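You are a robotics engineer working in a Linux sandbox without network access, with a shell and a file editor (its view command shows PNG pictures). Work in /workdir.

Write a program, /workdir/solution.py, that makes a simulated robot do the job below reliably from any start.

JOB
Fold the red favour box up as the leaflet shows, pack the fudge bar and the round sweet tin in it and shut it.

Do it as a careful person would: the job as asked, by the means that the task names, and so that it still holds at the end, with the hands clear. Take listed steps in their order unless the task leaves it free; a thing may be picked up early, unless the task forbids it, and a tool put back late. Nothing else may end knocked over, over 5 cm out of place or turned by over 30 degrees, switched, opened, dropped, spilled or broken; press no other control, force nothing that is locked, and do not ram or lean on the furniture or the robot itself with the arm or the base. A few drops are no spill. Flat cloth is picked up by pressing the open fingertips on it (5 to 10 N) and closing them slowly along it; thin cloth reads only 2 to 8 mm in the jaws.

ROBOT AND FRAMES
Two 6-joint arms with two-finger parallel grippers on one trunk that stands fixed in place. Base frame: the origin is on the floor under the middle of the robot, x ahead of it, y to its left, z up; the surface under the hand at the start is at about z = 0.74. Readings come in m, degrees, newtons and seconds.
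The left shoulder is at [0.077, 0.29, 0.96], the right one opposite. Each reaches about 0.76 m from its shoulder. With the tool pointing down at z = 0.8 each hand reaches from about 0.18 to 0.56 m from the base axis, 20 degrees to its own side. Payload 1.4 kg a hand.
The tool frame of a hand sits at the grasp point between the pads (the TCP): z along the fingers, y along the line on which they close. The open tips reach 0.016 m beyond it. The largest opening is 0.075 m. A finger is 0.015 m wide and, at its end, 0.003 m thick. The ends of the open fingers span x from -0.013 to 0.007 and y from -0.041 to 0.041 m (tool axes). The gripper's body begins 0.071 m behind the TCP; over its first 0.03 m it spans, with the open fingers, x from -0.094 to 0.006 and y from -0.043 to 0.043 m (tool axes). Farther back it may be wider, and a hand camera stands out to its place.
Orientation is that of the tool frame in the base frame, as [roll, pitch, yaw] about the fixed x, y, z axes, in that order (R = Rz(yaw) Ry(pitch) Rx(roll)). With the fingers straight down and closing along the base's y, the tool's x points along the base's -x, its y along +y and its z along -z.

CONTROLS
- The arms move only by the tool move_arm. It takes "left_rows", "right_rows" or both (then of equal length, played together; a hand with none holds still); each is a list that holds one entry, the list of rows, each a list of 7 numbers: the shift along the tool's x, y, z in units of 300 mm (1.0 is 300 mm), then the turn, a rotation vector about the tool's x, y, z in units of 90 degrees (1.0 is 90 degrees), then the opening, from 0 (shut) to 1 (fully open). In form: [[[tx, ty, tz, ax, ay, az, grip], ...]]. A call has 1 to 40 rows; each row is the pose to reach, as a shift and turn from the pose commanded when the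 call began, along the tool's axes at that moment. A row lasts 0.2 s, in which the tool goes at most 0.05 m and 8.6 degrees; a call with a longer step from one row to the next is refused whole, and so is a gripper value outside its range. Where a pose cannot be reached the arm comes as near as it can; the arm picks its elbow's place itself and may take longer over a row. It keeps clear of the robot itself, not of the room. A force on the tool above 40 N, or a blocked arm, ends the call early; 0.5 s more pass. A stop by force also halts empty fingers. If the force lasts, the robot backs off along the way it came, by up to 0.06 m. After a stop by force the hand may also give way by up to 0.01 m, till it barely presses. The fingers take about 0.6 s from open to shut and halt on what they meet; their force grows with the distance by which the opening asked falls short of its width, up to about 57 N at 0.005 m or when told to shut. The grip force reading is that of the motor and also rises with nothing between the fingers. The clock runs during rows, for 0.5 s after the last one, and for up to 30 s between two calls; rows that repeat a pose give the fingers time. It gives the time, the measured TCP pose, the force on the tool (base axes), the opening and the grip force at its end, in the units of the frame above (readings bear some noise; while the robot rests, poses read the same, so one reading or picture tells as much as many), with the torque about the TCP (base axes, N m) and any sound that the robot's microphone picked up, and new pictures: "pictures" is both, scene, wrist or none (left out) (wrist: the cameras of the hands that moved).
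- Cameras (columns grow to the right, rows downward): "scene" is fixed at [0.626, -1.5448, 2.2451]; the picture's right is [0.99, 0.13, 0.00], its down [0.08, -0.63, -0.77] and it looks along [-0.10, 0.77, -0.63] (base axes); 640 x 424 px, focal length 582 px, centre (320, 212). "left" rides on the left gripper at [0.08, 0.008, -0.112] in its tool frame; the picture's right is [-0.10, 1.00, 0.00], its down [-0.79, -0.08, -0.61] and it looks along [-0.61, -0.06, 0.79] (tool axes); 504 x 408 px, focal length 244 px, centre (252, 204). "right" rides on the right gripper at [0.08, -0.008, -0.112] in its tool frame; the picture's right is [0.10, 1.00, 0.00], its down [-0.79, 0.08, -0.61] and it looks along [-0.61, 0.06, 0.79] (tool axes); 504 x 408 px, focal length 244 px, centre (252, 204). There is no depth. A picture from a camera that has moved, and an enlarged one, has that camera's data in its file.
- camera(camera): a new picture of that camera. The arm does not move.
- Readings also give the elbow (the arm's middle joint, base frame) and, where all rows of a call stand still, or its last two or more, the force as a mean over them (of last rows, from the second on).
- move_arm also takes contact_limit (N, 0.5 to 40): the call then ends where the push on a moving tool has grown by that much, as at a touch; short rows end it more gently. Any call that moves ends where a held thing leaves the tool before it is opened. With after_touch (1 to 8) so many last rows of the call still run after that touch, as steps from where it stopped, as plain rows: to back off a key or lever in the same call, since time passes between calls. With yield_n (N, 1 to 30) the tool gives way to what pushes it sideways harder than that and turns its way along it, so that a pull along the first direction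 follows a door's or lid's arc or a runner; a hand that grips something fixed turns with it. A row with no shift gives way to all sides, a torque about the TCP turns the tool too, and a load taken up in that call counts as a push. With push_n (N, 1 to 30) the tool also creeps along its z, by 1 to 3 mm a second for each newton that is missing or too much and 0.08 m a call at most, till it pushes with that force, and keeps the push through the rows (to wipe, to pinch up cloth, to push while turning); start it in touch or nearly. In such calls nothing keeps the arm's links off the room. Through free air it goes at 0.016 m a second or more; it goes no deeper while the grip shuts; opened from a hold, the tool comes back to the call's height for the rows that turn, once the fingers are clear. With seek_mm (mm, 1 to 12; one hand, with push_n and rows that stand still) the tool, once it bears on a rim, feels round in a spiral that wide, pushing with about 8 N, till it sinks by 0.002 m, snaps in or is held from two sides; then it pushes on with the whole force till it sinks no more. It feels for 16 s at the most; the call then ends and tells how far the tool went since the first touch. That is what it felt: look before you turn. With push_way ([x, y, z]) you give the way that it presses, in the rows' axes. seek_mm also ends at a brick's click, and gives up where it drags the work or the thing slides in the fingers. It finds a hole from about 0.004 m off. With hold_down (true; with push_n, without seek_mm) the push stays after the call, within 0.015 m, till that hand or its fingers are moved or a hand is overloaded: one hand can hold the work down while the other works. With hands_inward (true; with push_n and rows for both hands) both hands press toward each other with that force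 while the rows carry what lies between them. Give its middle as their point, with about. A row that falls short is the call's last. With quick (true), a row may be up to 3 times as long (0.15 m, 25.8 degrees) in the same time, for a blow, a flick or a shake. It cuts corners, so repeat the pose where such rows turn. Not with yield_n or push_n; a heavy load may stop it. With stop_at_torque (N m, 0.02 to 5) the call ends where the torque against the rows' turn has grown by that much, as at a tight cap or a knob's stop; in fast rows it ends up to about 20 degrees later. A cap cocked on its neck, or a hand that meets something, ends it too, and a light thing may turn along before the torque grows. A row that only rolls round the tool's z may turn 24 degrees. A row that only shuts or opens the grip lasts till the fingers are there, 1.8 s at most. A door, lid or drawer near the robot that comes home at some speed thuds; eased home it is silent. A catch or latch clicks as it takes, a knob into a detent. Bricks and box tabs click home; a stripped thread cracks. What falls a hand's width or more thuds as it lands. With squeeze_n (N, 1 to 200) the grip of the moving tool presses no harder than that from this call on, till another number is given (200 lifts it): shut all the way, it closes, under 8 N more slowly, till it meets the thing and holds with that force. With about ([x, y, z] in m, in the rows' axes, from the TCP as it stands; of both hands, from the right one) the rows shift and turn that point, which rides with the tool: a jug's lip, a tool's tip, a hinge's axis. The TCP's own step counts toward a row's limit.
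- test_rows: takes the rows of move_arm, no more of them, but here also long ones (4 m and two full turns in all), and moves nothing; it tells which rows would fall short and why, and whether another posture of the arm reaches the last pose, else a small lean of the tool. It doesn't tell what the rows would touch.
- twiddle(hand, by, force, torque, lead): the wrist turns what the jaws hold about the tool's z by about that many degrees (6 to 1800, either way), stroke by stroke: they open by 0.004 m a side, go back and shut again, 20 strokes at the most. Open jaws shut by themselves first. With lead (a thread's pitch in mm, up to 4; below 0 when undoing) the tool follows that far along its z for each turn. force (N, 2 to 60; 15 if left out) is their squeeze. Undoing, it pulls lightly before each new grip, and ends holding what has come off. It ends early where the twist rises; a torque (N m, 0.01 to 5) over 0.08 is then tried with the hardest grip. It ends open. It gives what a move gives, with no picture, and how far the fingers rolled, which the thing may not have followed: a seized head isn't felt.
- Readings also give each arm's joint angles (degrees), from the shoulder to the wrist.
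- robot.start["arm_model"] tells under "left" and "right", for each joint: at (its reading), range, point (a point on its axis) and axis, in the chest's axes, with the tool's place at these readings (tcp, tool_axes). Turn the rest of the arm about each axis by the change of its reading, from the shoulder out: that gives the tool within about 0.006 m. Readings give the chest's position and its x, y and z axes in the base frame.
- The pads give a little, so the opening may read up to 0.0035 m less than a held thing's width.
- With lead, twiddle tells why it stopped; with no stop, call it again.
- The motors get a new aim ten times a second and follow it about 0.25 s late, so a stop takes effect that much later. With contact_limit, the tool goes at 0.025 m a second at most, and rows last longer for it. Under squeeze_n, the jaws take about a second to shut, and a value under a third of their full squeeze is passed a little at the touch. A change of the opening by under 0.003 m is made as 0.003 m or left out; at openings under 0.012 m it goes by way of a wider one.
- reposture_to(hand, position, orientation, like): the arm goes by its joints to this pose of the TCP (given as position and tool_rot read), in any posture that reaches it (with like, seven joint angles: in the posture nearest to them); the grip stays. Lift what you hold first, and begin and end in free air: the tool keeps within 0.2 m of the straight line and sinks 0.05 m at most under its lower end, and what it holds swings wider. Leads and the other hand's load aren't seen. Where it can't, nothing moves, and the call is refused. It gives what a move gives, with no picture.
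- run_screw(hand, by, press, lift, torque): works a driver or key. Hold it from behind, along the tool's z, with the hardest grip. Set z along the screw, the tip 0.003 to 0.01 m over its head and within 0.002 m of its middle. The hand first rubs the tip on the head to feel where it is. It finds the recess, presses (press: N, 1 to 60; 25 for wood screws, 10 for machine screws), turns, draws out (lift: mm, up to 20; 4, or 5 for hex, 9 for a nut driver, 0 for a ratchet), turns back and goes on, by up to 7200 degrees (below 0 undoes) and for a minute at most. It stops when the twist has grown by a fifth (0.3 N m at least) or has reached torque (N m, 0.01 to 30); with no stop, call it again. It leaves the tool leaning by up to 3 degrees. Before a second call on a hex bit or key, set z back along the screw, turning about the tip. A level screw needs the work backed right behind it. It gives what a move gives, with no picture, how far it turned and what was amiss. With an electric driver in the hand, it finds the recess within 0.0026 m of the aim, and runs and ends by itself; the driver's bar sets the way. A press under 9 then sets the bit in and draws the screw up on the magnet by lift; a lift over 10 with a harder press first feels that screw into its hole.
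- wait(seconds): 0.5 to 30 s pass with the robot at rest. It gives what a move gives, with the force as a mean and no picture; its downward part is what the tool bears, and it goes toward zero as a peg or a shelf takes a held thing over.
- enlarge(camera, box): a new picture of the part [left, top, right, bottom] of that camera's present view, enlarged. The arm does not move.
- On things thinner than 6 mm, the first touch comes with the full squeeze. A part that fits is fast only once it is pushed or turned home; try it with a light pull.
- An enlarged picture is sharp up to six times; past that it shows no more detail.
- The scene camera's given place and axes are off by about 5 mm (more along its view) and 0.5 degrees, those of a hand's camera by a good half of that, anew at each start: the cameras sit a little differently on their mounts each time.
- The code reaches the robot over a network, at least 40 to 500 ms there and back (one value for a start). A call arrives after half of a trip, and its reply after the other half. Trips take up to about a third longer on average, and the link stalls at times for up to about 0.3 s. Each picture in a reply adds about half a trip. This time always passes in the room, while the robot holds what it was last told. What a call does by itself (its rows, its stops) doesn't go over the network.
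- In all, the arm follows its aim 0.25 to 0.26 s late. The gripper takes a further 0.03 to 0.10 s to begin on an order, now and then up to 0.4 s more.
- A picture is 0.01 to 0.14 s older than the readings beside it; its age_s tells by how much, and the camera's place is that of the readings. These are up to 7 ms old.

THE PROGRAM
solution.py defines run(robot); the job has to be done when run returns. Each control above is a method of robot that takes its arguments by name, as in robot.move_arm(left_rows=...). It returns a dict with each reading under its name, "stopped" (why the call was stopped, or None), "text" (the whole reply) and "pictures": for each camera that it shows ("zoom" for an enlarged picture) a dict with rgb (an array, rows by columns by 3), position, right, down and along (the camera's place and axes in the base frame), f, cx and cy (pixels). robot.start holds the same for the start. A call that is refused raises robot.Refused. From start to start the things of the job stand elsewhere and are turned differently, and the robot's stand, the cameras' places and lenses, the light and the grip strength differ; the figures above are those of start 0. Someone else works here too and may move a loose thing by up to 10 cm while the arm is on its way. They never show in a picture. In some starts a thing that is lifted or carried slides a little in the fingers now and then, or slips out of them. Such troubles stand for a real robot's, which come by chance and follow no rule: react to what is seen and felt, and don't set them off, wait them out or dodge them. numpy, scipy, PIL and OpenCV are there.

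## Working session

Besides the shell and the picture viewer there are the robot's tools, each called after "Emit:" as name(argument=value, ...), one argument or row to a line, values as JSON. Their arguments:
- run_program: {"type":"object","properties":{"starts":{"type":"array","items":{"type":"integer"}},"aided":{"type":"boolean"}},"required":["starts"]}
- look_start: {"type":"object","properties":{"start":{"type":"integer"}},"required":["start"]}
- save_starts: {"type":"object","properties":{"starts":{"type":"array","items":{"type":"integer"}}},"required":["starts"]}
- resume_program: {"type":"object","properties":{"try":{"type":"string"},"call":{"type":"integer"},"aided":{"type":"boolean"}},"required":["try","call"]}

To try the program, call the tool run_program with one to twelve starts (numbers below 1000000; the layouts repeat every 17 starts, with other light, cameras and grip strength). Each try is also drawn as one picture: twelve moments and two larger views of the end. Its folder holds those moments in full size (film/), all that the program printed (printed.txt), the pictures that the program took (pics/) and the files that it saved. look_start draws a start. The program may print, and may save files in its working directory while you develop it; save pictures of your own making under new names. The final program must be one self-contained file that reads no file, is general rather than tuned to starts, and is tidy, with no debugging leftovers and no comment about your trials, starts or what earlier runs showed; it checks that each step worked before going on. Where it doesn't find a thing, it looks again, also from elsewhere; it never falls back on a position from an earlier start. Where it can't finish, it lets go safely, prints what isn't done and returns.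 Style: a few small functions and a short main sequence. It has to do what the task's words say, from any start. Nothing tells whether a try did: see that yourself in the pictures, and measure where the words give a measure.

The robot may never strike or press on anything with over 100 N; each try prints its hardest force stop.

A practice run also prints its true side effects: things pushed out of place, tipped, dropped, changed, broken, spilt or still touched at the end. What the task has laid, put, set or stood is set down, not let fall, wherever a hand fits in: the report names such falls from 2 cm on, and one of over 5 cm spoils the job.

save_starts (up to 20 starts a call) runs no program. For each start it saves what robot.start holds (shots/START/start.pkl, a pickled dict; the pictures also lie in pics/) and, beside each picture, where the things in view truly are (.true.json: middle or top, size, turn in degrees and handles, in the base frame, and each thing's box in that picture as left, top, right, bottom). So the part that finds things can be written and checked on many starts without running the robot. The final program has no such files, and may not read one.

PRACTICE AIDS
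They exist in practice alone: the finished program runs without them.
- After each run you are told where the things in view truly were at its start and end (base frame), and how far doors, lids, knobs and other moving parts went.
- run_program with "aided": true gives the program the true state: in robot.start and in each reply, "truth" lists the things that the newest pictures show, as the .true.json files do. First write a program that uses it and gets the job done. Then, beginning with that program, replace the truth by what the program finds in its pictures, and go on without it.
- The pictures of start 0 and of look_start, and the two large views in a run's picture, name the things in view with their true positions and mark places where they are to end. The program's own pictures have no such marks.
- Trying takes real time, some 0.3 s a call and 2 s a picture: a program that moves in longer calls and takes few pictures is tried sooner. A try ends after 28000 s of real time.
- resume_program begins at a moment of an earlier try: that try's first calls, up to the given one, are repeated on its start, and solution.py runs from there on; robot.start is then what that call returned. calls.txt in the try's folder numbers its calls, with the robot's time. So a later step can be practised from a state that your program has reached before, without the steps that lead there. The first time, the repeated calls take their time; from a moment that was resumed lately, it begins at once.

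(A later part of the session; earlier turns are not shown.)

```bash
cd /workdir/dev; cat src/f_handling.py src/g_folding.py
```

```text
# ---------------------------------------------------------------- handling card

def rest_after(angle):
    """Where a crease comes to rest once it has been bent this far."""
    return 0.6 * (angle - 22)


def resistance(rig, crease, angle):
    """The torque that it takes to hold a crease at this angle."""
    corners = apply(inv(PANELS[crease].hinge), PANELS[crease].outline)
    length = np.ptp(corners[abs(corners[:, 1]) < 1e-4, 0])
    return 4.5 * length * np.radians(np.clip(angle - rig.angle(crease) + 4, 0, 20))


def pushing(rig, panel, at, angles=None, push=0, off=0):
    """The shut fingertips on, or `off` mm from, a panel's outer face, at this place of the flat blank (mm)."""
    panels = rig.panels(angles)
    return Step(tips_at(apply(panels[panel], mm(*at, -1.4 - off))), force=push * panels[panel][:3, 2], panels=panels)


def clamping(rig, panel, at, angles=None, jaws=0, back=0):
    """The jaws round a panel, with the tips at this place of the flat blank (mm) or drawn back from it."""
    panels = rig.panels(angles)
    poses = panels[panel] @ tips_at(mm(*at, 0), closing_along(Z)) @ pose(-back * Z)
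    return Step(poses, jaws, panels=panels, touching=True, holding=True)


def one_finger(place, toward, jaws, force, panels, tolerance=0):
    """One fingertip of the open jaws at this place and the other one in this direction."""
    attitudes = closing_along(toward, tolerance)
    poses = tips_at(place, attitudes) @ pose(np.outer(np.sign(attitudes[:, :3, 1] @ toward) * jaws / 2, Y))
    return Step(poses, jaws, force, panels=panels, touching=not tolerance)


def require(rig, crease, least):
    if rig.angle(crease) < least:
        raise Failed(f"the {crease} is not folded far enough")


def settle(arm):
    """The front wall lies between the pads: move the box and the wall to match."""
    rig = arm.rig
    if not 0.001 < arm.width < 0.005:
        raise Failed(f"the {arm.hand} hand has not got the front wall")
    hinge = rig.hinge("front wall")
    tool = inv(hinge) @ arm.tool
    normal, along = tool[:3, 1] * np.sign(tool[1, 1]), tool[0, 3] * X
    shift = pose(along + (tool[:3, 3] - along) @ normal / normal[1] * Y, bearing(-normal[0], normal[1]) * Z)
    if "front wall" not in rig.known:
        rig.expect_box(hinge @ shift @ pose(-along) @ inv(hinge) @ rig.box)
        rig.tracker.state[slot("front wall")] = 90 + np.degrees(np.arcsin(normal[2]))
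    rig.bent.discard("front wall")
    arm.preload, arm.aim, arm.has_box = arm.preload + arm.aim - arm.joints, arm.joints, True


def bend_front(arm, *stops):
    """Turn the held front wall to each of these angles, pressing down with the force given for it."""
    rig, hinge = arm.rig, arm.rig.hinge("front wall")
    grasp = inv(hinge @ spin(X, rig.angle("front wall"))) @ arm.goal
    arm.move(*(Step(hinge @ spin(X, angle) @ grasp, force=-down * Z) for angle, down in stops))
    rig.tracker.state[slot("front wall")] = stops[-1][0]


def let_go(arm):
    """Open the jaws and draw the hand back along its fingers."""
    if arm.has_box:
        tool, arm.has_box = arm.tool, False
        if "front wall" not in arm.rig.known:
            arm.rig.expect({"front wall": 68})
        arm.move(Step(tool), Step(tool, 0.04), Step(tool @ pose(-0.055 * Z), 0.04))


def hold(arm, angle=82):
    """Have this hand alone hold the box by its own end of the front wall, and that wall, if still free, at this angle."""
    rig = arm.rig
    if not arm.has_box:
        let_go(arm.other)
        stand_by(arm.other)
        rig.look()
        y, slant = (-104, 52) if rig.locked and arm is rig.left else (-98, 62)
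        grip = clamping(rig, "front wall", (55 * arm.side, y), {"front wall": max(rig.angle("front wall"), 72)}, 0.046)
        cameras = bearing(*(grip.pose[:, :3, 0] @ grip.panels["front wall"][:3, :2] * (arm.side, 1)).T)
        grip = grip._replace(pose=grip.pose[abs(cameras - slant) < 5])
        above, grip = approach(arm, grip._replace(pose=grip.pose @ pose(-0.06 * Z)), grip)
        arm.move(above, grip, Step(grip.pose))
        settle(arm)
    bend_front(arm, (rig.known.get("front wall", angle), 12))


def crowding(rig, places, hands=()):
    """How badly the box, and hands at these points of its frame (mm), would lack room at each x, y and yaw."""
    card = np.concatenate([apply(inv(rig.box) @ T, RIMS[name][0][::3]) for name, T in rig.panels().items()])
    poses = on_table(*places.T)
    gaps = [rig.room.gap(apply(poses, card), 0.017), *(rig.room.gap(apply(poses, mm(hand)), 0.005) for hand in hands)]
    gaps += [rig.room.to_edge[cell_of(apply(poses, 0.8 * PANELS["floor"].outline))]]
    return sum(((0.03 - gap.min(1)).clip(0) / 0.011)**3 for gap in gaps)


def free_place(rig, low, high, *hands):
    """An x, y and yaw for the box, in or near this range, that is close by and has room for hands at these points."""
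    here, slack = rig.tracker.state[SLIDE], np.array([0.03, 0.05, 16])
    places = np.r_[[here], RANDOM.uniform(low - slack, high + slack, (5000, 3))]
    costs = crowding(rig, places, hands) + norm((places - places.clip(low, high)) / (0.01, 0.02, 5), axis=1)**2
    return places[(costs + norm((places - here) / (0.1, 0.1, 30), axis=1) + 0.5 * (places != here).any(1)).argmin()]


def box_is_at(rig, place, slack=1):
    return (abs(place - rig.tracker.state[SLIDE]) < np.multiply(slack, (0.008, 0.01, 3))).all()


def way_to(rig, place):
    """Poses that lead the box to this x, y and yaw past the things round it."""
    here = rig.tracker.state[SLIDE]
    turns = (here + place) / 2 + RANDOM.normal(0, 0.3, (600, 3)) * (1, 1, 250) * norm((place - here) / (1, 1, 250))
    ways = np.r_[np.linspace(here, turns, 6)[1:], np.linspace(turns, place, 6)[1:]]
    strides = norm(np.diff(ways, axis=0) / (0.01, 0.01, 2.5), axis=2)
    costs = sum(stride * (0.1 * stride + crowding(rig, places)) for stride, places in zip(strides, ways))
    return list(on_table(*ways[:, costs.argmin()].T))


def drag(arm, zone):
    """Slide the flat blank into this zone under the fingertips. It follows only in part, and turns like a trailer."""
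    rig, place, inertia = arm.rig, free_place(arm.rig, *zone), 0.025
    spots = mm(*[(x, y, 1.4) for x, y in ((0, 55), *product((-70, 70), (-30, 100, 225)), (-150, 0), (150, 0))])
    for _ in range(8):
        if box_is_at(rig, place, 1.3):
            return
        starts, turn = apply(rig.box, spots), place[2] - turn_of(rig.box)[2]
        levers, strokes = starts - starts[0], apply(on_table(*place), spots) - starts
        weights = inertia + norm(levers, axis=1)**2
        turns = np.degrees(np.cross(levers, strokes)[:, 2] / weights)
        best = (weights * (turn - turns)**2 + 1e4 * (abs(starts[:, 0] - 0.4) - 0.13).clip(0)).argmin()
        start, stroke, ahead = starts[best], strokes[best], unit(strokes[best])
        hands = tips_at(start, ATTITUDES[(ATTITUDES[:, 2, 2] < -cos(25)) & (ATTITUDES[:, :3, :3] @ WRIST @ ahead > 0)])
        _, *steps = approach(arm, Step(pose(0.03 * Z) @ hands),
                             *(Step(pose(shift) @ hands, 0, 7 * ahead - 15 * Z, holding=True) for shift in (0 * Z, stroke + 0.009 * ahead)))
        rig.expect_box(pose(start + stroke, turns[best] * Z) @ pose(-start) @ rig.box)
        arm.move(Step(steps[0].pose), *steps, Step(steps[1].pose), Step(pose(0.06 * Z) @ steps[1].pose), pace=0.012)
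        rig.look()
    if not box_is_at(rig, place, 3):
        raise Failed("the box does not follow the hand")


def carry(arm, zone):
    """Take the box by its front wall to a free place in this zone; once its walls are locked, just off the table."""
    rig, place = arm.rig, free_place(arm.rig, *zone)
    lift = pose(0.006 * Z * ("left outer wall" in rig.locked))
    for _ in range(3):
        if not box_is_at(rig, place):
            hold(arm)
            way, grasp = [rig.box, *way_to(rig, place)], inv(rig.box) @ arm.goal
            arm.move(*(Step(lift @ T @ grasp) for T in way), Step(way[-1] @ grasp))
            rig.expect_box(way[-1])
            settle(arm)
            hold(arm)
            rig.look()
    if not box_is_at(rig, place, 3):
        raise Failed("the box does not follow the hand")


def sweep(arm, crease, at, far, press):
    """Fold a panel over to this angle with the shut fingertips, press it there with this force, and let it spring back."""
    rig, start, rest = arm.rig, arm.rig.angle(crease), rest_after(far)
    lever = apply(inv(PANELS[crease].hinge), mm(*at, 0))[1]
    swaying = {} if rig.locked else {"lid": 28}
    stops = [(angle, resistance(rig, crease, angle) / lever, 0) for angle in np.linspace(start, far, 2 + int((far - start) / 22))]
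    stops = [(start, 0, 15), *stops, (far, press, 0), ((far + rest) / 2, 0, 3), (rest, 0, 10)]
    steps = approach(arm, *(pushing(rig, crease, at, {crease: angle} | swaying, push, off) for angle, push, off in stops))
    rig.expect({crease: rest})
    arm.move(*steps)
    rig.look()


def twist(arm, crease, at, far):
    """Take a panel in the jaws and turn it about its crease to this angle, which spares the panel that bears it."""
    rig, rest = arm.rig, rest_after(far) + 4
    angles = [*np.linspace(rig.angle(crease), far, 6), (far + rest) / 2, rest]
    steps = [clamping(rig, crease, at, jaws=0.04, back=back) for back in (0.05, 0)]
    steps += [clamping(rig, crease, at, {crease: angle}) for angle in angles]
    steps += [clamping(rig, crease, at, {crease: rest}, 0.03, back) for back in (0, 0.055)]
    steps = approach(arm, *steps)
    arm.move(*steps[:3])
    if not 0.001 < arm.width < 0.005:
        arm.move(*steps[1::-1])
        raise Failed(f"the {arm.hand} hand has not got the {crease}")
    rig.expect({crease: rest})
    arm.move(*steps[3:])
    rig.look()


def tipping(holder, tilt):
    """The move that tips the box about its edge on the holding hand's side."""
    edge = 245 if holder.rig.angle(f"{holder.hand} outer wall") < 20 else 108
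    pivot = holder.rig.box @ pose(mm(holder.side * edge, 0, 0))
    return pose(0.002 * Z) @ pivot @ spin(Y, holder.side * tilt) @ inv(pivot)


def slip_under(arm, steps, tip):
    """Make these steps while the other hand tips the box. Coming down again, it may be stopped by the table."""
    level = arm.other.goal
    arm.other.move(Step(tip @ level))
    arm.move(*steps, pace=0.012)
    with suppress(Failed):
        arm.other.move(Step(level), pace=0.005)


def pin(arm, spots, *states):
    """Press the card down at one of these spots (mm), keeping clear of the panels in each of these states."""
    poses = np.concatenate([tips_at(apply(arm.rig.box, mm(*spot, 1.4))) for spot in spots])
    steps = [Step(poses, 0, -10 * Z, panels=panels, holding=True) for panels in states]
    down = arm.begin(Step(pose(0.035 * Z) @ poses), *steps)[0].pose
    arm.move(Step(down), Step(down, 0, -22 * Z))


# ---------------------------------------------------------------- the leaflet's steps

SLANT = unit(np.array([-32.0, 0, -33]))

# Where the arms can do each step: the box's least and greatest x, y and yaw, then places (mm) that the hands need.
PINCH_ZONE = (0.315, 0.04, -88), (0.395, 0.26, -25), (-145, -70, 60), (-60, -130, 100), (70, -155, 110)
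SIDE_ZONE = (0.345, -0.06, -93), (0.365, 0.2, -87), (290, 0, 25), (-290, 0, 25), (420, 0, 130), (-420, 0, 130)
WING_ZONE = (0.365, 0.04, -79), (0.385, 0.15, -73), (-330, 60, 190)
TUCK_ZONE = (0.39, 0.18, -91), (0.405, 0.205, -87)
SHUT_ZONE = (0.365, 0, -49), (0.415, 0.13, -42), (0, 200, 120), (20, -220, 40)


def ratchet_front(arm):
    """One finger pins the floor by the front crease; the other drags the wall's rim up as the hand rolls."""
    def pinch(width, jaws, down=0, above=0, roll=-2):
        pad = np.array([0.004, width / 2, TIP])
        hand = pose(mm(-60, -6, 1.4 + above), roll * X) @ hand_at((0, 0, 0), (-sin(15), 0, -cos(15)), X, pad)
        return Step(arm.rig.hinge("front wall") @ hand, jaws, -down * Z, pad - 0.0075 * Y * (roll < 0))

    approach(arm, pinch(JAWS, JAWS, above=50))
    arm.move(pinch(JAWS, JAWS, above=6))
    arm.trim()
    arm.move(pinch(JAWS, JAWS), pinch(JAWS, JAWS, 15))
    arm.move(*[pinch(0.067, 0.049, 15)] * 5, squeeze_n=7)
    arm.move(*[pinch(arm.width, 0.049, 20, roll=roll) for roll in (-2, -2, 0, 5, 25, 47)], squeeze_n=16)
    arm.move(pinch(JAWS, JAWS, 8, roll=47), pinch(JAWS, JAWS, roll=47), pinch(JAWS, JAWS, above=50), squeeze_n=200)
    arm.rig.expect({"front wall": max(15, arm.rig.angle("front wall") + 7)})
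    arm.rig.look()


def scoop_front(arm):
    """Get one finger under the lifted front wall, and rise with its rim as the closing jaws lever it up."""
    def scoop(angle, depth, jaws, roll=-15, out=0):
        rim = pose(mm(-60, 65 * cos(angle) + out, 65 * sin(angle)), roll * X)
        hand = hand_at((0, 0, 0), (-sin(15), 0, -cos(15)), X, (0, -jaws / 2, TIP - depth / 1000))
        return Step(arm.rig.hinge("front wall") @ rim @ hand, jaws)

    start = arm.rig.angle("front wall")
    depth = min(30, 65 * sin(start) - 4)
    arm.travel(scoop(start, -30, JAWS, -4, 9))
    arm.move(scoop(start, depth, JAWS, -8, 9))
    arm.rig.expect({"front wall": 35})
    arm.move(*(scoop(angle, depth, 0.005 + depth / 1000 * sin(75 - angle) / cos(75 - angle)) for angle in np.linspace(start, 75, 6)),
             *[scoop(77, depth, 0)] * 2, pace=0.005)
    settle(arm)


def overfold_front(arm):
    bend_front(arm, (90, 3), (115, 5), (136, 5))
    arm.rig.call("wait", seconds=2)
    bend_front(arm, (110, 0), (82, 0))
    settle(arm)
    arm.rig.look()


def fold_front_wall(rig):
    arm = rig.left
    if rig.angle("front wall") < 50:
        stand_by(rig.right, 0.36)
        drag(arm, PINCH_ZONE)
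        for _ in range(5):
            if rig.angle("front wall") < 26:
                ratchet_front(arm)
        require(rig, "front wall", 20)
        scoop_front(arm)
        bend_front(arm, (82, 3))
    hold(arm)
    carry(arm, SIDE_ZONE)
    overfold_front(arm)
    let_go(arm)


def lift_floor(arm):
    """Start the back crease: with the back wall pinned, swing the floor up by the front wall."""
    def swung(angle):
        return rig.panels({"back wall": angle, "front wall": 82 - angle**2 / 110}, crease @ spin(X, -angle) @ inv(crease))

    rig = arm.rig
    hold(arm)
    crease, grasp = rig.hinge("back wall"), inv(rig.panels()["front wall"]) @ arm.goal
    pin(arm.other, [(92, 90)], swung(0), swung(76))
    arm.move(*(Step(swung(angle)["front wall"] @ grasp, 0, 3 * swung(angle)["floor"][:3, 2]) for angle in (20, 40, 60, 78, 78)),
             *(Step(swung(angle)["front wall"] @ grasp) for angle in (55, 36)))
    arm.other.move(Step(arm.other.tool), Step(pose(0.06 * Z) @ arm.other.tool))
    rig.expect({"back wall": 28})
    arm.move(*(Step(swung(angle)["front wall"] @ grasp) for angle in (18, 0)))
    overfold_front(arm)
    require(rig, "back wall", 15)


def fold_back_wall(rig):
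    """The open left jaws take the tuck flap between them and, with the floor pinned, turn the back wall over."""
    def fork(angle, give=12, x=-62):
        tuck = rig.panels({"back wall": angle, "lid": give})["tuck flap"]
        return one_finger(apply(tuck, mm(x, 290, 0)), tuck[:3, 2], JAWS, give / 7 * tuck[:3, 2],
                          rig.panels({"back wall": angle + 7, "lid": give}), 35)

    if rig.angle("back wall") < 15:
        carry(rig.left, SIDE_ZONE)
        lift_floor(rig.left)
    carry(rig.left, SIDE_ZONE)
    pin(rig.right, product((80, 96), (-25, -5)), *(rig.panels({"back wall": angle, "lid": 12}) for angle in (102, 128)))
    let_go(rig.left)
    start, rest = rig.angle("back wall"), 64
    steps = [fork(start - 7, 0, -120), fork(start - 7, 0), *map(fork, np.linspace(start + 12, 128, 6)),
             fork(96, 2), fork(rest - 8, 0), fork(rest - 8, 0, -125)]
    steps = approach(rig.left, *steps)
    rig.expect({"back wall": rest})
    rig.left.move(*steps[:-3])
    rig.call("wait", seconds=2)
    rig.left.move(*steps[-3:])
    rig.right.move(Step(rig.right.tool))
    rig.look()
    require(rig, "back wall", 52)


def fold_ears(arm):
    for end, y, front in (("back", 102, 92), ("front", -92, 82)):
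        ear = f"{arm.hand} {end} ear"
        if arm.rig.angle(ear) < 74:
            hold(arm.other, front)
            sweep(arm, ear, (155 * arm.side, y), 172, 2)
            require(arm.rig, ear, 72)


def fold_all_ears(rig):
    carry(rig.right, SIDE_ZONE)
    for arm in rig.arms:
        fold_ears(arm)


def flap(arm, outer, top, inner):
    """The angles of the three creases of a side flap, and of the ears that it pushes in."""
    ears = {f"{arm.hand} {end} ear": 90 for end in ("front", "back") if outer > 70}
    return {f"{arm.hand} outer wall": outer, f"{arm.hand} wall top": top, f"{arm.hand} inner wall": inner} | ears


def raise_flap(arm):
    rig = arm.rig
    hold(arm.other, 75)
    steps = [Step(tips_at(apply(rig.box, mm(x * arm.side, 0, z))), panels=rig.panels(flap(arm, *angles)))
             for x, z, angles in ((268, 14, (0, 0, 0)), (192, 14, (30, 4, 3)), (188, 40, (34, 8, 7)))]
    steps += [pushing(rig, f"{arm.hand} inner wall", (x * arm.side, 0), flap(arm, *angles), push, off)
              for x, angles, push, off in ((200, (42, 6, 5), 1, 0), (203, (60, 7, 6), 1.5, 0), (205, (78, 8, 7), 2, 0),
                                           (205, (96, 10, 8), 2.5, 0), (205, (70, 3, 2), 0, 0), (205, (42, 0, 0), 0, 8))]
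    steps = approach(arm, *steps)
    rig.expect(flap(arm, 42, 2, 1))
    slip_under(arm, steps[:2], tipping(arm.other, 13 if rig.locked else 9))
    arm.move(*steps[2:], pace=0.012)
    rig.look()
    require(rig, f"{arm.hand} outer wall", 28)


def prop_walls(rig):
    """Stand the front and the back wall upright, and keep them so with the fingers' slanted edges on their left ears."""
    def bar(angle, push=0, above=0, raised=11):
        """One edge on the back ear, with its wall at this angle, and the other this far up over the front ear."""
        place = apply(inv(rig.box) @ rig.panels({"back wall": angle})["left back ear"], mm(-132, 127.5, 0))
        radial = unit((place - mm(0, 66.5, 0)) * (0, 1, 1))
        force = (push > 0) * np.cross(X, radial) * resistance(rig, "back wall", angle) / 0.068 - push * radial
        hand = pose(place + above * Z, -raised * X) @ hand_at((0, 0, 0), (sin(50), 0, -cos(50)), X, mm(-30, -40.5, -11))
        return Step(rig.box @ hand, JAWS, rig.box[:3, :3] @ force, mm(-30, -37.5, -11))

    arm = rig.left
    hold(rig.right, 91)
    approach(arm, bar(rig.angle("back wall"), above=0.02))
    arm.trim()
    start = rig.angle("back wall")
    arm.move(bar(start, 0, 0.003), bar(start, 10), bar(start / 2 + 46, 12), bar(93, 14), bar(92, 15, raised=0),
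             bar(92, raised=0)._replace(force=-30 * Z, point=mm(-30, 0, -11)), pace=0.005)
    let_go(rig.right)
    rig.expect({"front wall": 89, "back wall": 90, "right outer wall": rig.angle("right outer wall")})
    rig.look()
    for crease, least in (("front wall", 83), ("back wall", 83), ("right outer wall", 25)):
        require(rig, crease, least)


def roll_flap(arm):
    """The leading finger rolls the inner wall over the ears while the other backs the outer wall; then the jaws nip both."""
    rig, inner, out = arm.rig, f"{arm.hand} inner wall", arm.side * arm.rig.box[:3, 0]
    now, steps = [rig.angle(crease) for crease in flap(arm, 0, 0, 0)], []
    for x, off, angles, jaws, inward, down, tolerance in (
            (216, 12, now, 0, 0, 0, 70), (214, 0, (58, 10, 8), 0.02, 2, 0, 60), (213, 0, (78, 20, 12), 0.06, 2, 1, 45),
            (212, 0, (91, 50, 12), JAWS, 2, 2, 30), (211, 0, (91, 76, 13), JAWS, 2, 3, 20),
            (212, 0, (91, 95, 25), JAWS, 1, 3, 0), (214, 0, (90, 95, 48), 0.058, 0, 3, 0)):
        panels = rig.panels(flap(arm, *np.maximum(angles, now)))
        place = apply(panels[inner], mm(x * arm.side, 0, -1.4 - off))
        steps.append(one_finger(place, out, jaws, -inward * out - down * Z, panels, tolerance))
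    for x, z, angle, jaws, down in ((84, 30, 66, 0.034, 3), (100, 28, 90, 0.01, 0)):
        place = apply(rig.box, mm(x * arm.side, 0, z))
        steps.append(one_finger(place, out, jaws, -down * Z, rig.panels(flap(arm, 90, 90, angle))))
    steps = approach(arm, *steps)
    nip = steps[-1].pose
    rig.expect(flap(arm, 76, 45, 68))
    rig.clicks = 0
    arm.move(*steps, Step(nip), Step(nip), pace=0.012)
    if 0.006 < arm.width < 0.0105:
        stroke_down(arm, nip)
    arm.move(Step(arm.tool, arm.jaws), Step(arm.tool, 0.05), Step(pose(0.06 * Z) @ nip, 0.05))
    if not rig.clicks:
        raise Failed(f"the tabs of the {inner} have not clicked home")


def stroke_down(arm, grip):
    """Slide down the nipped double wall in a grip that just slips, which draws the inner wall's tabs into their slots."""
    jaws = arm.width - 0.0006
    for _ in range(4):
        arm.move(*[Step(grip, jaws)] * 2)
        arm.move(Step(grip, jaws, -12 * Z), Step(grip, jaws, -24 * Z), Step(pose(-0.005 * Z) @ grip, jaws, -26 * Z))
        if arm.rig.clicks >= 2:
            return
        jaws += 0.0005 if (grip - arm.tool)[2, 3] < 0.009 else -0.0004
        arm.move(Step(arm.tool, arm.jaws), *[Step(arm.tool, 0.014)] * 2, Step(pose(0.01 * Z) @ grip, 0.014), Step(grip, 0.014))


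def flatten_top(arm):
    """Press the top of the double wall flat with the fingers' slanted edges."""
    box = arm.rig.box
    slants, edge = ATTITUDES[:, :3, :3] @ SLANT @ box[:3, :3], mm(-18, 0, 1)
    attitudes = ATTITUDES[(arm.side * slants[:, 0] > 0.5) & (abs(slants[:, 2] - 0.15) < 0.15)]
    tops = pose(apply(box, mm(101 * arm.side, 0, 68))) @ attitudes @ pose(-edge)
    above, top = approach(arm, Step(pose(0.02 * Z) @ tops), Step(tops, 0, -10 * Z, edge, touching=True, holding=True))
    arm.trim()
    arm.move(top._replace(force=-5 * Z), top, top._replace(force=-22 * Z))
    arm.move(Step(arm.tool), above)


def fold_side(arm):
    """Raise the outer wall on this hand's side, roll the inner wall over the ears and seat its tabs."""
    rig = arm.rig
    if f"{arm.hand} outer wall" not in rig.locked:
        carry(arm.other, SIDE_ZONE)
        if rig.angle(f"{arm.hand} outer wall") < 28:
            fold_ears(arm)
            raise_flap(arm)
        if rig.locked:
            hold(arm.other)
        else:
            prop_walls(rig)
        roll_flap(arm)
        rig.known |= flap(arm, 90, 90, 90) | {"front wall": 90, "back wall": 90}
        rig.bent.clear()
    flatten_top(arm)


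def fold_wing(arm):
    rig, wing = arm.rig, f"{arm.hand} lid wing"
    carry(arm.other, WING_ZONE if arm is rig.left else TUCK_ZONE)
    hold(arm.other)
    if rig.angle(wing) < 30:
        twist(arm, wing, (130 * arm.side, 205), 98)
    for _ in range(2):
        if rig.angle(wing) < 82:
            sweep(arm, wing, (141 * arm.side, 195), 178, 8)
    require(rig, wing, 70)


def fold_tuck(rig):
    carry(rig.left, TUCK_ZONE)
    hold(rig.left)
    twist(rig.right, "tuck flap", (72, 297), 108)
    require(rig, "tuck flap", 40)


def closing_force(rig, place, torque, radial):
    """The force at this place that turns the lid with this torque and also pushes toward its hinge."""
    arm = (apply(inv(rig.box), place) - mm(0, 66.5, 65)) * (0, 1, 1)
    return rig.box[:3, :3] @ (np.cross(X, arm) * torque / (arm @ arm) - radial * unit(arm)) * (radial > 0)


def lower_lid(arm):
    """Bend the lid forward, so that it rests low enough for the jaws to span its tuck flap."""
    rig, at, tuck = arm.rig, (0, 277), arm.rig.angle("tuck flap")
    steps = [pushing(rig, "tuck flap", at, off=15)]
    for lid, give, radial in ((0, 3, 3), (12, 8, 4), (25, 6, 3), (35, 4, 2), (45, 4, 2), (54, 4, 2)):
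        step = pushing(rig, "tuck flap", at, {"lid": max(lid, rig.angle("lid")), "tuck flap": tuck + give})
        steps.append(step._replace(force=closing_force(rig, apply(step.pose[0], TIP * Z), 0.35, radial)))
    steps += [pushing(rig, "tuck flap", at, {"lid": lid}, off=off) for lid, off in ((40, 0), (25, 3), (20, 15))]
    steps = approach(arm, *steps)
    rig.expect({"lid": 28})
    arm.move(*steps, pace=0.012)
    rig.look()
    require(rig, "lid", 15)


def brace(arm):
    """Stand the shut fingers on the table behind the box, with their flank against the top of the back wall."""
    rig, back, fingers = arm.rig, arm.rig.box[:3, 1], BALL_SIDE != 0
    poses = tips_at(-CARD / 2 * Z)
    balls = apply(poses, BALL_CENTRE[fingers]) - np.outer(BALL_RADIUS[fingers], Y)
    flanks = balls[np.arange(len(poses)), (balls[..., 1] + (balls[..., 2] > 0.066)).argmin(1)]
    poses[:, :2, 3] += mm(10, 66) - flanks[:, :2]
    poses = rig.box @ poses[(flanks[:, 2] > 0.04) & (apply(poses, TIP * Z)[:, 1] > 0.076)]
    stand, = arm.plan(Step(poses, 0, -10 * Z, panels=rig.panels(moved=pose(-0.01 * back)), touching=True))
    *near, stand = approach(arm, *(stand._replace(pose=pose(out * back + up * Z) @ stand.pose, force=0 * Z)
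                                   for out, up in ((0.02, 0.02), (0.008, 0.006), (0, 0.005), (0, 0))))
    arm.move(*near)
    arm.trim()
    arm.move(stand, stand._replace(force=-18 * Z))
    return near[0]


def shut_lid(rig):
    """One finger curls the tuck flap in while the other holds the lid's edge; they lead it into the box and press it home."""
    arm, tuck = rig.right, rig.angle("tuck flap")

    def cage(lid, tuck, radial, jaws, slope, off=0):
        panels = rig.panels({"lid": lid, "tuck flap": tuck})
        place = apply(panels["tuck flap"], mm(20, 292.7, -1.4 - off))
        toward = rig.box[:3, :3] @ (0, cos(slope), sin(slope))
        return one_finger(place, toward, jaws, closing_force(rig, place, 0.2, radial), panels)

    def press(lid, tuck, down, jaws, slope, off=0):
        panels = rig.panels({"lid": lid, "tuck flap": tuck})
        toward = rig.box[:3, :3] @ (0, -cos(slope), -sin(slope))
        return one_finger(apply(panels["lid"], mm(20, 224, -1.4 - off)), toward, jaws, -down * Z, panels)

    if rig.angle("lid") < 20:
        lower_lid(arm)
    lid = rig.angle("lid")
    steps = [cage(*row) for row in ((lid, tuck, 0, 0.05, 35, 15), (lid, tuck, 1, 0.05, 35), (38, tuck + 8, 2, 0.05, 25),
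                                    (41, 85, 6, 0.05, 25), (43, 105, 7, 0.042, 25), (45, 126, 8, 0.03, 25),
                                    (58, 126, 8, 0.032, 31), (73, 118, 8, 0.038, 37))]
    steps += [press(*row) for row in ((75, 101, 3, 0.045, 22), (78, 98, 3, 0.055, 5), (90, 90, 5, 0.06, 0),
                                      (90, 90, 14, 0.06, 0), (90, 90, 0, 0.06, 0), (90, 90, 0, 0.06, 0, 40))]
    steps = approach(arm, *steps)
    arm.move(*steps[:3], pace=0.008)
    rig.expect({"lid": 38, "tuck flap": tuck + 8})
    clear = brace(rig.left)
    arm.move(*steps[3:5], pace=0.008)
    arm.trim()
    rig.expect({"lid": 90, "tuck flap": 90})
    arm.move(*steps[5:12], pace=0.008)
    arm.move(*steps[12:])
    rig.left.move(Step(rig.left.tool), clear)
    for hand in rig.arms:
        stand_by(hand)
    rig.look()
    require(rig, "lid", 84)
```

```bash
cd /workdir/dev; cat src/d_room.py src/e_rig.py src/h_main.py
```

```text
# ---------------------------------------------------------------- seeing the table and the goods

SIZES = {"board": mm(140, 220, 9), "fudge bar": mm(90, 44, 19), "sweet tin": mm(54, 54, 20)}
GOODS = ("fudge bar", "sweet tin")
SQUEEZE = {"fudge bar": 5, "sweet tin": 7}
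SIDE_SHADE = {"board": 1, "fudge bar": 0.5, "sweet tin": -0.7}
LEAST_FIT = {"board": 0.9, "fudge bar": 0.92, "sweet tin": 1.45}
CORNERS = np.array([(1, 1), (-1, 1), (-1, -1), (1, -1)]) / 2
LABEL = 0.46 * np.array([(cos(angle), sin(angle)) for angle in range(0, 360, 10)])


def level_grid(centre, reach, cell):
    steps = np.arange(-reach, reach, cell)
    return centre + np.stack(np.meshgrid(steps, steps, [0], indexing="ij"), -1)[:, :, 0]


TRUNK = np.array([[(-0.2, -0.49, 0.79), (0.165, 0.49, 0.865)], [(-0.2, -0.38, 0.865), (0.11, 0.38, 0.94)]])
CELL = 0.005
PLAN = level_grid((0.55, 0, TABLE), 0.85, CELL)


def cell_of(points):
    return tuple(np.moveaxis(((points - PLAN[0, 0]) / CELL + 0.5).clip(0, len(PLAN) - 1).astype(int), -1, 0)[:2])


def rectify(view, eye, image, grid):
    """The image's values at these points of the room; NaN where the view does not show them."""
    points = apply(inv(eye), grid)
    values = sample(image, view.project(points))
    values[~view.shows(points)] = np.nan
    return values


def log_colours(view, blur):
    return np.log(cv2.GaussianBlur(np.float32(view.rgb), (0, 0), blur) + 20)


def slopes(image):
    """An image's gradients, with all clear edges about equally strong."""
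    slope = np.nan_to_num(np.gradient(image))
    return slope / (norm(slope, axis=0) + 0.02)


def bright_rims(image):
    """A map that is positive on the bright side of edges and negative on their dark side."""
    return -sum(np.gradient(slope, axis=axis) for axis, slope in enumerate(slopes(image)))


def best_outline(name, rims, grid, sides=(0, 0), printed=0):
    """How well a thing fits maps of bright rims and of print at best, and the pose of its top there."""
    cell, fits = grid[1, 0, 0] - grid[0, 0, 0], []
    half = int(SIZES[name].max() / cell) + 5

    def sum_within(corners, image):
        outline = cv2.convexHull(np.int32(16 * (corners[:, ::-1] / cell + half)))
        return cv2.filter2D(image, -1, cv2.fillConvexPoly(np.zeros((2 * half + 1,) * 2), outline, 1, shift=4))

    for yaw in range(0, 180, 180 if name == "sweet tin" else 2):
        top = (LABEL if name == "sweet tin" else CORNERS) * SIZES[name][:2] @ spin(Z, -yaw)[:2, :2]
        length, area = cv2.arcLength(np.float32(top / cell), True), cv2.contourArea(np.float32(top / cell))
        score = (sum_within(top, (1 - SIDE_SHADE[name]) * rims / length + printed / area)
                 + sum_within(np.r_[top, top + sides], SIDE_SHADE[name] * rims / length))
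        fits.append((score.max(), pose(grid.reshape(-1, 3)[score.argmax()], yaw * Z)))
    return max(fits, key=lambda fit: fit[0])


class Room:
    """A plan of the table: where it is bare, where something pale stands on it or by it, and where the loose things lie."""

    def __init__(self):
        self.votes, self.things = np.zeros((5, *PLAN.shape[:2]), np.float32), {}
        self.to_edge = self.to_tall = np.ones(PLAN.shape[:2])
        self.lean = 0 * PLAN

    def add(self, view, eye, box):
        """Count what a picture shows at each cell. The bare table is the smooth region round the flat blank."""
        rgb = log_colours(view, 1.5)
        smooth = (norm(np.gradient(rgb, axis=(0, 1)), axis=0).max(2) < 0.012) & ~view.red & np.isinf(view.cover)
        regions = ndimage.label(ndimage.binary_opening(smooth, iterations=2))[0]
        round_blank = apply(inv(eye) @ box, 1.1 * np.concatenate([points[cut] for points, _, cut in RIMS.values()]))
        counts = np.bincount(regions[view.index(view.project(round_blank))], minlength=regions.max() + 1)
        bare = (counts[regions] > 8) & (regions > 0)
        if bare.any():
            tint = rgb - np.median(rgb[bare], 0)
            pale = (np.ptp(tint, axis=2) < 0.25) & (tint.mean(2) > -0.3)
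            maps = np.ones_like(bare), ndimage.binary_dilation(bare, iterations=4), pale, view.red
            self.votes[:4] += np.nan_to_num([rectify(view, eye, image, PLAN) for image in maps])
            self.votes[4] += bright_rims(rectify(view, eye, rgb[..., 1] - rgb[..., 2], PLAN + SIZES["board"] * Z))

    def survey(self, panels):
        """Draw the plan from the pictures that have been counted. Of the tall things, the leaflet has red on it and leans back."""
        seen, bare, pale, red, rims = self.votes
        blank = np.min([beside(name, apply(inv(T), PLAN)) for name, T in panels.items()], 0) < 0.015
        bare = blank | ndimage.binary_closing(blank | (bare > 0.3 * seen), iterations=3)
        score, self.things["board"] = best_outline("board", rims / (seen + 1), PLAN + SIZES["board"] * Z)
        if score < 0.25:
            raise Failed("the board with the goods is not to be seen")
        board = self.gap_to("board", PLAN) < 0.03
        patches = ndimage.label(ndimage.binary_opening(~bare & ~board & (pale > 0.5 * seen) & (PLAN[..., 0] > 0.28)))[0]
        tall = (patches > 0) & (np.bincount(patches.ravel())[patches] * CELL**2 > 0.012)
        self.to_edge, self.to_tall = (CELL * (ndimage.distance_transform_edt(free) - ndimage.distance_transform_edt(~free))
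                                      for free in (bare | board, ~tall))
        leaflet = CELL * ndimage.distance_transform_edt(bare | board | (red <= 0.15 * seen)) < self.to_tall + 0.13
        nearest = sorted(PLAN[leaflet & tall] - panels["floor"][:3, 3], key=norm)[:150]
        self.lean = 0.48 * leaflet[..., None] * unit(sum(nearest, 0 * X))

    def gap_to(self, name, points):
        outside = abs(apply(inv(self.things[name]), points) + SIZES[name] * Z / 2) - SIZES[name] / 2
        return norm(outside.clip(0), axis=-1) + outside[..., :2].max(-1).clip(max=0) * (outside[..., 2] < 0)

    def locate(self, name, view, eye, centre, reach):
        """Find a thing within reach of this place, on the board or beside it."""
        grid, camera = level_grid(centre, reach, 0.0015), eye[:3, 3]
        sides = SIZES[name][2] * (camera - centre)[:2] / (camera[2] - TABLE)
        colours = rectify(view, eye, log_colours(view, 0.8), grid)
        colours[self.to_edge[cell_of(grid)] < -0.02] = np.nan
        for other in self.things.keys() - {name, "board"}:
            colours[self.gap_to(other, grid) < 0.005] = np.nan
        red, green, blue = np.moveaxis(colours, 2, 0)
        shade, printed = (green - blue, 0.6) if name == "board" else (blue, norm(slopes(red), axis=0))
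        score, top = best_outline(name, bright_rims(shade), grid, sides, printed)
        if score < LEAST_FIT[name]:
            raise Failed(f"the {name} is not to be seen")
        on_board = name != "board" and self.gap_to("board", np.r_[top[:2, 3], TABLE + 0.001]) < 0
        level = TABLE + on_board * SIZES["board"][2] + SIZES[name][2]
        top[:3, 3] += (top[:3, 3] - camera) * (level - top[2, 3]) / (top[2, 3] - camera[2])
        self.things[name] = top

    def gap(self, points, leeway=0):
        """How far these points are from the robot's trunk and, with this leeway, from what is on the table."""
        return np.min([self.to_tall[cell_of(points - self.lean[cell_of(points)] * (points[..., 2:] - TABLE))] + leeway,
                       *(self.gap_to(name, points) + leeway for name in self.things),
                       *(norm(points - points.clip(*block), axis=-1) for block in TRUNK)], 0)


# ---------------------------------------------------------------- the robot as a whole

SCENE_SIZE = np.array([640, 424])
SIGHT = np.array([0, -sin(19), cos(19)])


def camera_of(picture):
    axes = Rotation.from_matrix(np.stack([picture["right"], picture["down"], picture["along"]], 1))
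    return pose(picture["position"], axes.as_rotvec(degrees=True))


def slot(crease):
    return ANGLES.start + CREASES.index(crease)


class Rig:
    """The robot with its two arms and what it knows of the box and the room."""

    def __init__(self, robot):
        self.robot, self.readings, self.clicks = robot, dict(robot.start), 0
        self.left, self.right = self.arms = Arm(self, "left"), Arm(self, "right")
        mounts = {camera: camera_of(picture) for camera, picture in robot.start["pictures"].items()}
        self.tracker = Tracker(mounts | {arm.hand: inv(arm.reading()) @ mounts[arm.hand] for arm in self.arms})
        self.known, self.bent, self.trusted = dict.fromkeys(CREASES, 0), set(), set()
        self.room, self.scene_focal = Room(), robot.start["pictures"]["scene"]["f"]
        self.expect_box(on_table(0.35, 0, 0))

    def call(self, control, **arguments):
        try:
            reply = getattr(self.robot, control)(**arguments)
        except self.robot.Refused as refusal:
            raise Failed(f"the robot refused a call ({refusal})") from refusal
        self.readings.update(reply)
        self.clicks += str(reply.get("heard")).count("click")
        return reply

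    @property
    def box(self):
        return on_table(*self.tracker.state[SLIDE])

    @property
    def locked(self):
        return {crease for crease, angle in self.known.items() if angle}

    def angle(self, crease):
        return self.tracker.state[slot(crease)]

    def panels(self, angles=None, moved=np.eye(4)):
        """The poses of the panels as they are, or as they would be with some creases at other angles."""
        return panel_poses(moved @ self.box, [(angles or {}).get(crease, self.angle(crease)) for crease in CREASES])

    def hinge(self, crease):
        """The crease's frame: x along it, y over the unfolded panel, z the way that it folds."""
        return self.panels()[PANELS[crease].parent] @ PANELS[crease].hinge

    def expect_box(self, T):
        self.tracker.state[SLIDE] = *T[:2, 3], turn_of(T)[2]

    def expect(self, angles):
        """Note that these creases are being bent and should come to rest near these angles."""
        for crease, angle in angles.items():
            self.known.pop(crease, None)
            self.bent |= {crease, PANELS[crease].parent} & (CREASES - self.known.keys())
            self.tracker.state[slot(crease)] = angle

    def view(self, camera, span=0.32):
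        if camera == "scene":
            x, y, z = apply(inv(self.tracker.mounts[camera]) @ self.box, (0, 0.05, 0.06))
            corners = np.array([(x - span, y - 0.75 * span), (x + span, y + 0.75 * span)]) * self.scene_focal / z
            window = (corners + SCENE_SIZE / 2).clip(0, SCENE_SIZE)
            picture = self.call("enlarge", camera=camera, box=window.astype(int).ravel().tolist())["pictures"]["zoom"]
        else:
            picture = self.call("camera", camera=camera)["pictures"][camera]
        view = View(camera, picture, {arm.hand: (arm.joints, arm.width) for arm in self.arms})
        self.tracker.hide_robot(view)
        return view

    def sight(self, name, centre, reach):
        view = self.view("right")
        self.room.locate(name, view, self.tracker.camera(view, self.tracker.state), centre, reach)

    def guess(self, views, far, turn, creases):
        """A rough state from a search for the box this far round, for a hand camera's tilt, and for these creases' angles."""
        state = self.tracker.search(views, self.tracker.state, SLIDE, (far, far, turn), far)
        for view in views[1:]:
            if view.camera not in self.trusted:
                state = self.tracker.search([view], state, ERRORS[view.camera].start + np.arange(9, 12), 10, 0.06)
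        for crease in sorted(creases, key=slot):
            state = self.tracker.scan(views, state, crease)
        return state

    def look(self, span=0.32, far=0.14, turn=45):
        """Find the box and the angles of its creases anew, and return the views that bear them out."""
        views, tracker = [self.view(camera, span) for camera in ("scene", "left", "right")], self.tracker
        tracker.reset(SLIDE, (0.015, 0.015, 4))
        tracker.reset(TILT, (0.0004, 0.2, 0.15), (TABLE + CARD / 2, 0, 0))
        for crease in CREASES:
            tracker.reset([slot(crease)], 1.5 if crease in self.known else 5, self.known.get(crease))
        for arm in self.arms:
            tracker.reset(JITTER[arm.hand], JITTER_SPREAD * (6 if arm.has_box or norm(arm.preload) > 2 else 1), 0)
        fits, free = [], CREASES - self.known.keys() | {"lid"}
        for search in ((0.015, 5, self.bent), (0.015, 5, free), (far, turn, free)):
            fits.append(tracker.fit(views, self.guess(views, *search)))
            if fits[-1].surplus(0.7) > 10:
                break
        fit = max(fits, key=Fit.surplus)
        if fit.surplus() < 15:
            raise Failed("the box is not to be seen")
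        self.trusted |= {view.camera for view, good in zip(views, fit.found > 0.5 * fit.due + 15) if good}
        fitting = [view for view, good in zip(views, fit.found >= 0.4 * fit.due) if good]
        tracker.state, tracker.doubt, *_ = fit if fitting == views else tracker.fit(fitting, fit.state)
        self.bent.clear()
        return fitting


def watch(arm, place, target, roll=None):
    """Take the open hand to this place, with its camera on the target and, if given, its wrist at this roll, as near as it can."""
    poses = tips_at(place)
    misses = np.degrees(np.arccos(unit(apply(inv(poses @ arm.rig.tracker.mounts[arm.hand]), target)) @ SIGHT))
    if roll is not None:
        misses = np.maximum(misses, 0.8 * abs(joints_for(arm.hand, poses)[:, 5] - roll))
    poses, misses = poses[misses < 50], misses[misses < 50]
    costs = arm.strain(Step(poses, JAWS))[1].sum(0) + misses**2 / 10
    arm.begin(Step(poses[costs < costs.min(initial=IMPOSSIBLE) + 12], JAWS))


def viewpoint(arm, target, side, height):
    """A place this high over the table, short of the target as seen from the arm's foot or from so far to one side."""
    back = spin(Z, side)[:3, :3] @ unit((FOOT[arm.hand] - target) * (1, 1, 0))
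    return np.maximum(target + 0.13 * back, (0.27, -1, TABLE + height))


def stand_by(arm, aside=0.24):
    """Take the hand out of the other's way, to where it sees the box."""
    box = arm.rig.box
    watch(arm, (0.3, box[1, 3] - 0.04 - aside * arm.side, 0.98), apply(box, (0, 0.02, 0.04)))


def approach(arm, *steps):
    """Plan these steps, go to the first, look again, and return them all as they now lie."""
    rig, before = arm.rig, arm.rig.box
    steps = arm.plan(*steps)
    arm.travel(steps[0])
    rig.look()
    if norm(apply(rig.box, PANELS["floor"].outline) - apply(before, PANELS["floor"].outline), axis=1).max() > 0.012:
        raise Failed("the box has moved")
    return [step._replace(pose=rig.box @ inv(before) @ step.pose) for step in steps]


def locate(rig, name):
    """Find a thing on the table with the right hand's camera: from close by, or else from higher up and other sides."""
    arm, centre = rig.right, rig.room.things.get(name, rig.room.things["board"] @ pose(SIZES[name] * Z))[:3, 3]
    for side, height, reach in ((0, 0.13, 0.1), (0, 0.22, 0.2), (70, 0.2, 0.2), (-70, 0.2, 0.3)):
        with suppress(Failed):
            watch(arm, viewpoint(arm, centre, side, height), centre)
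            return rig.sight(name, centre, reach)
    raise Failed(f"the {name} is not to be seen")


def survey(rig):
    """Find the flat box, learn each arm's errors from several views of it, and draw a plan of the table."""
    def look_round(*ranges):
        for view in rig.look(0.7, *ranges):
            if view.camera in rig.trusted:
                rig.room.add(view, rig.tracker.camera(view, rig.tracker.state), rig.box)

    for arm in rig.arms:
        arm.synchronise()
    look_round(0.35, 180)
    for arm in rig.arms:
        stand_by(arm)
    for arm, place, target in ((rig.left, (0.36, 0.1, 1.04), (0.5, 0.15, TABLE)), (rig.right, (0.3, -0.4, 1.02), (0.45, -0.4, TABLE))):
        middle = apply(rig.box, 0.04 * Y)
        for roll in (-55, 0, 55):
            watch(arm, viewpoint(arm, middle, -roll, 0.14), middle, roll)
            look_round()
        watch(arm, place + rig.box[1, 3] * Y, target + rig.box[1, 3] * Y)
        look_round()
        stand_by(arm)
    rig.room.survey(rig.panels())
    for name in reversed(GOODS):
        locate(rig, name)



# ---------------------------------------------------------------- packing

def in_box(rig, name):
    return (abs(apply(inv(rig.box), rig.room.things[name][:3, 3])[:2]) < mm(66, 34)).all()


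def places_in_box(rig, name):
    """Poses that a thing may have in the box, beside the other thing."""
    other, = (apply(inv(rig.box), rig.room.things[good][:3, 3]) for good in GOODS if good != name)
    yaws = (78, 90, 102, 258, 270, 282) if name == "fudge bar" else range(0, 360, 30)
    return rig.box @ pose((-0.036 * np.sign(other[0]), 0.002, CARD / 2 + SIZES[name][2])) @ spin(Z, yaws)


def lowering(poses, height, jaws):
    return [Step(pose(above * Z) @ poses, jaws, holding=True) for above in (height, 0)]


def plan_grip(arm, name):
    """Steps to hover over a thing and to get round it, in a grip that will also do in the box."""
    rig, (_, width, height) = arm.rig, SIZES[name]
    grips = tips_at((0.005 - height) * Z, closing_along(Y)[closing_along(Y)[:, 2, 2] < -cos(45)][::2])
    picks = rig.room.things[name] @ spin(Z, range(0, 180, 180 if name == "fudge bar" else 30))
    picks, puts, grips = map(np.array, zip(*product(picks, places_in_box(rig, name), grips)))
    return arm.plan(*lowering(picks @ grips, 0.055, JAWS), *lowering(puts @ grips, 0.085, width + 0.012))[:2]


def pick_up(arm, name):
    """Take a thing in a light grip and lift it."""
    rig = arm.rig
    planned = rig.room.things[name]
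    above, grip = plan_grip(arm, name)
    arm.travel(above)
    rig.sight(name, planned[:3, 3], 0.06)
    moved = inv(planned) @ rig.room.things[name]
    if norm(moved[:3, 3]) > 0.02 or abs(moved[0, 1]) > sin(10):
        raise Failed(f"the {name} has moved")
    grip = planned @ pose(moved[:3, 3], ((turn_of(moved)[2] + 90) % 180 - 90) * Z) @ inv(planned) @ grip.pose
    for height in (0.025, 0):
        arm.move(Step(pose(height * Z) @ grip, JAWS))
        arm.trim()
    arm.grip_lightly(Step(grip), SQUEEZE[name])
    arm.load, arm.grasp = name, inv(rig.room.things[name]) @ grip
    arm.move(Step(pose(0.04 * Z) @ grip))


def set_down(arm, places):
    """Set the load down at one of these poses, and lift the hand off it."""
    over, down = approach(arm, *lowering(places @ arm.grasp, 0.085, 0))
    arm.move(over, Step(pose(0.015 * Z) @ down.pose))
    arm.trim()
    arm.move(Step(down.pose, 0, -2 * Z), pace=0.004)
    arm.rig.room.things[arm.load] = down.pose @ inv(arm.grasp)
    arm.load, jaws = None, arm.width + 0.014
    arm.move(*(step._replace(jaws=jaws) for step in (down, down, over)), squeeze_n=200)


def pack(arm, name):
    rig = arm.rig
    for hand in rig.arms:
        let_go(hand)
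    stand_by(arm.other)
    if not arm.load:
        rig.look()
        locate(rig, name)
        if in_box(rig, name):
            return
        pick_up(arm, name)
    set_down(arm, places_in_box(rig, name))
    locate(rig, name)
    if not in_box(rig, name):
        raise Failed(f"the {name} is not in the box")


# ---------------------------------------------------------------- the job

def clear_hands(rig):
    """Let go of the box and take the empty hands away from it."""
    for arm in sorted(rig.arms, key=lambda arm: arm.has_box):
        with suppress(Failed):
            let_go(arm)
        with suppress(Failed):
            if not arm.load:
                arm.move(Step(arm.tool, min(arm.width + 0.015, JAWS)), squeeze_n=200)
                stand_by(arm)


def attempt(rig, step, *arguments):
    """Do a step; where it fails, stand back, look at the box anew and try again."""
    for tries_left in (3, 2, 1, 0):
        try:
            return step(*arguments)
        except Failed as trouble:
            if not tries_left:
                raise
            print(f"Trying again: {trouble}.")
            clear_hands(rig)
            rig.bent = set(CREASES) - rig.known.keys()
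            with suppress(Failed):
                rig.look()


def run(robot):
    rig = Rig(robot)
    left, right = rig.arms
    steps = [(survey, rig), (fold_front_wall, rig), (fold_back_wall, rig), (fold_all_ears, rig),
             (fold_side, right), (fold_side, left), (fold_wing, left), (fold_wing, right), (fold_tuck, rig),
             (carry, right, SHUT_ZONE), *((pack, right, name) for name in GOODS), (shut_lid, rig)]
    try:
        while steps:
            attempt(rig, *steps[0])
            del steps[0]
        print("The box is folded, packed and shut.")
    except Failed as trouble:
        print(f"Stopped, as {trouble}. Not done:", ", ".join(step.__name__.replace("_", " ") for step, *_ in steps))
        with suppress(Failed):
            if right.load:
                set_down(right, rig.room.things[right.load])
    clear_hands(rig)
```

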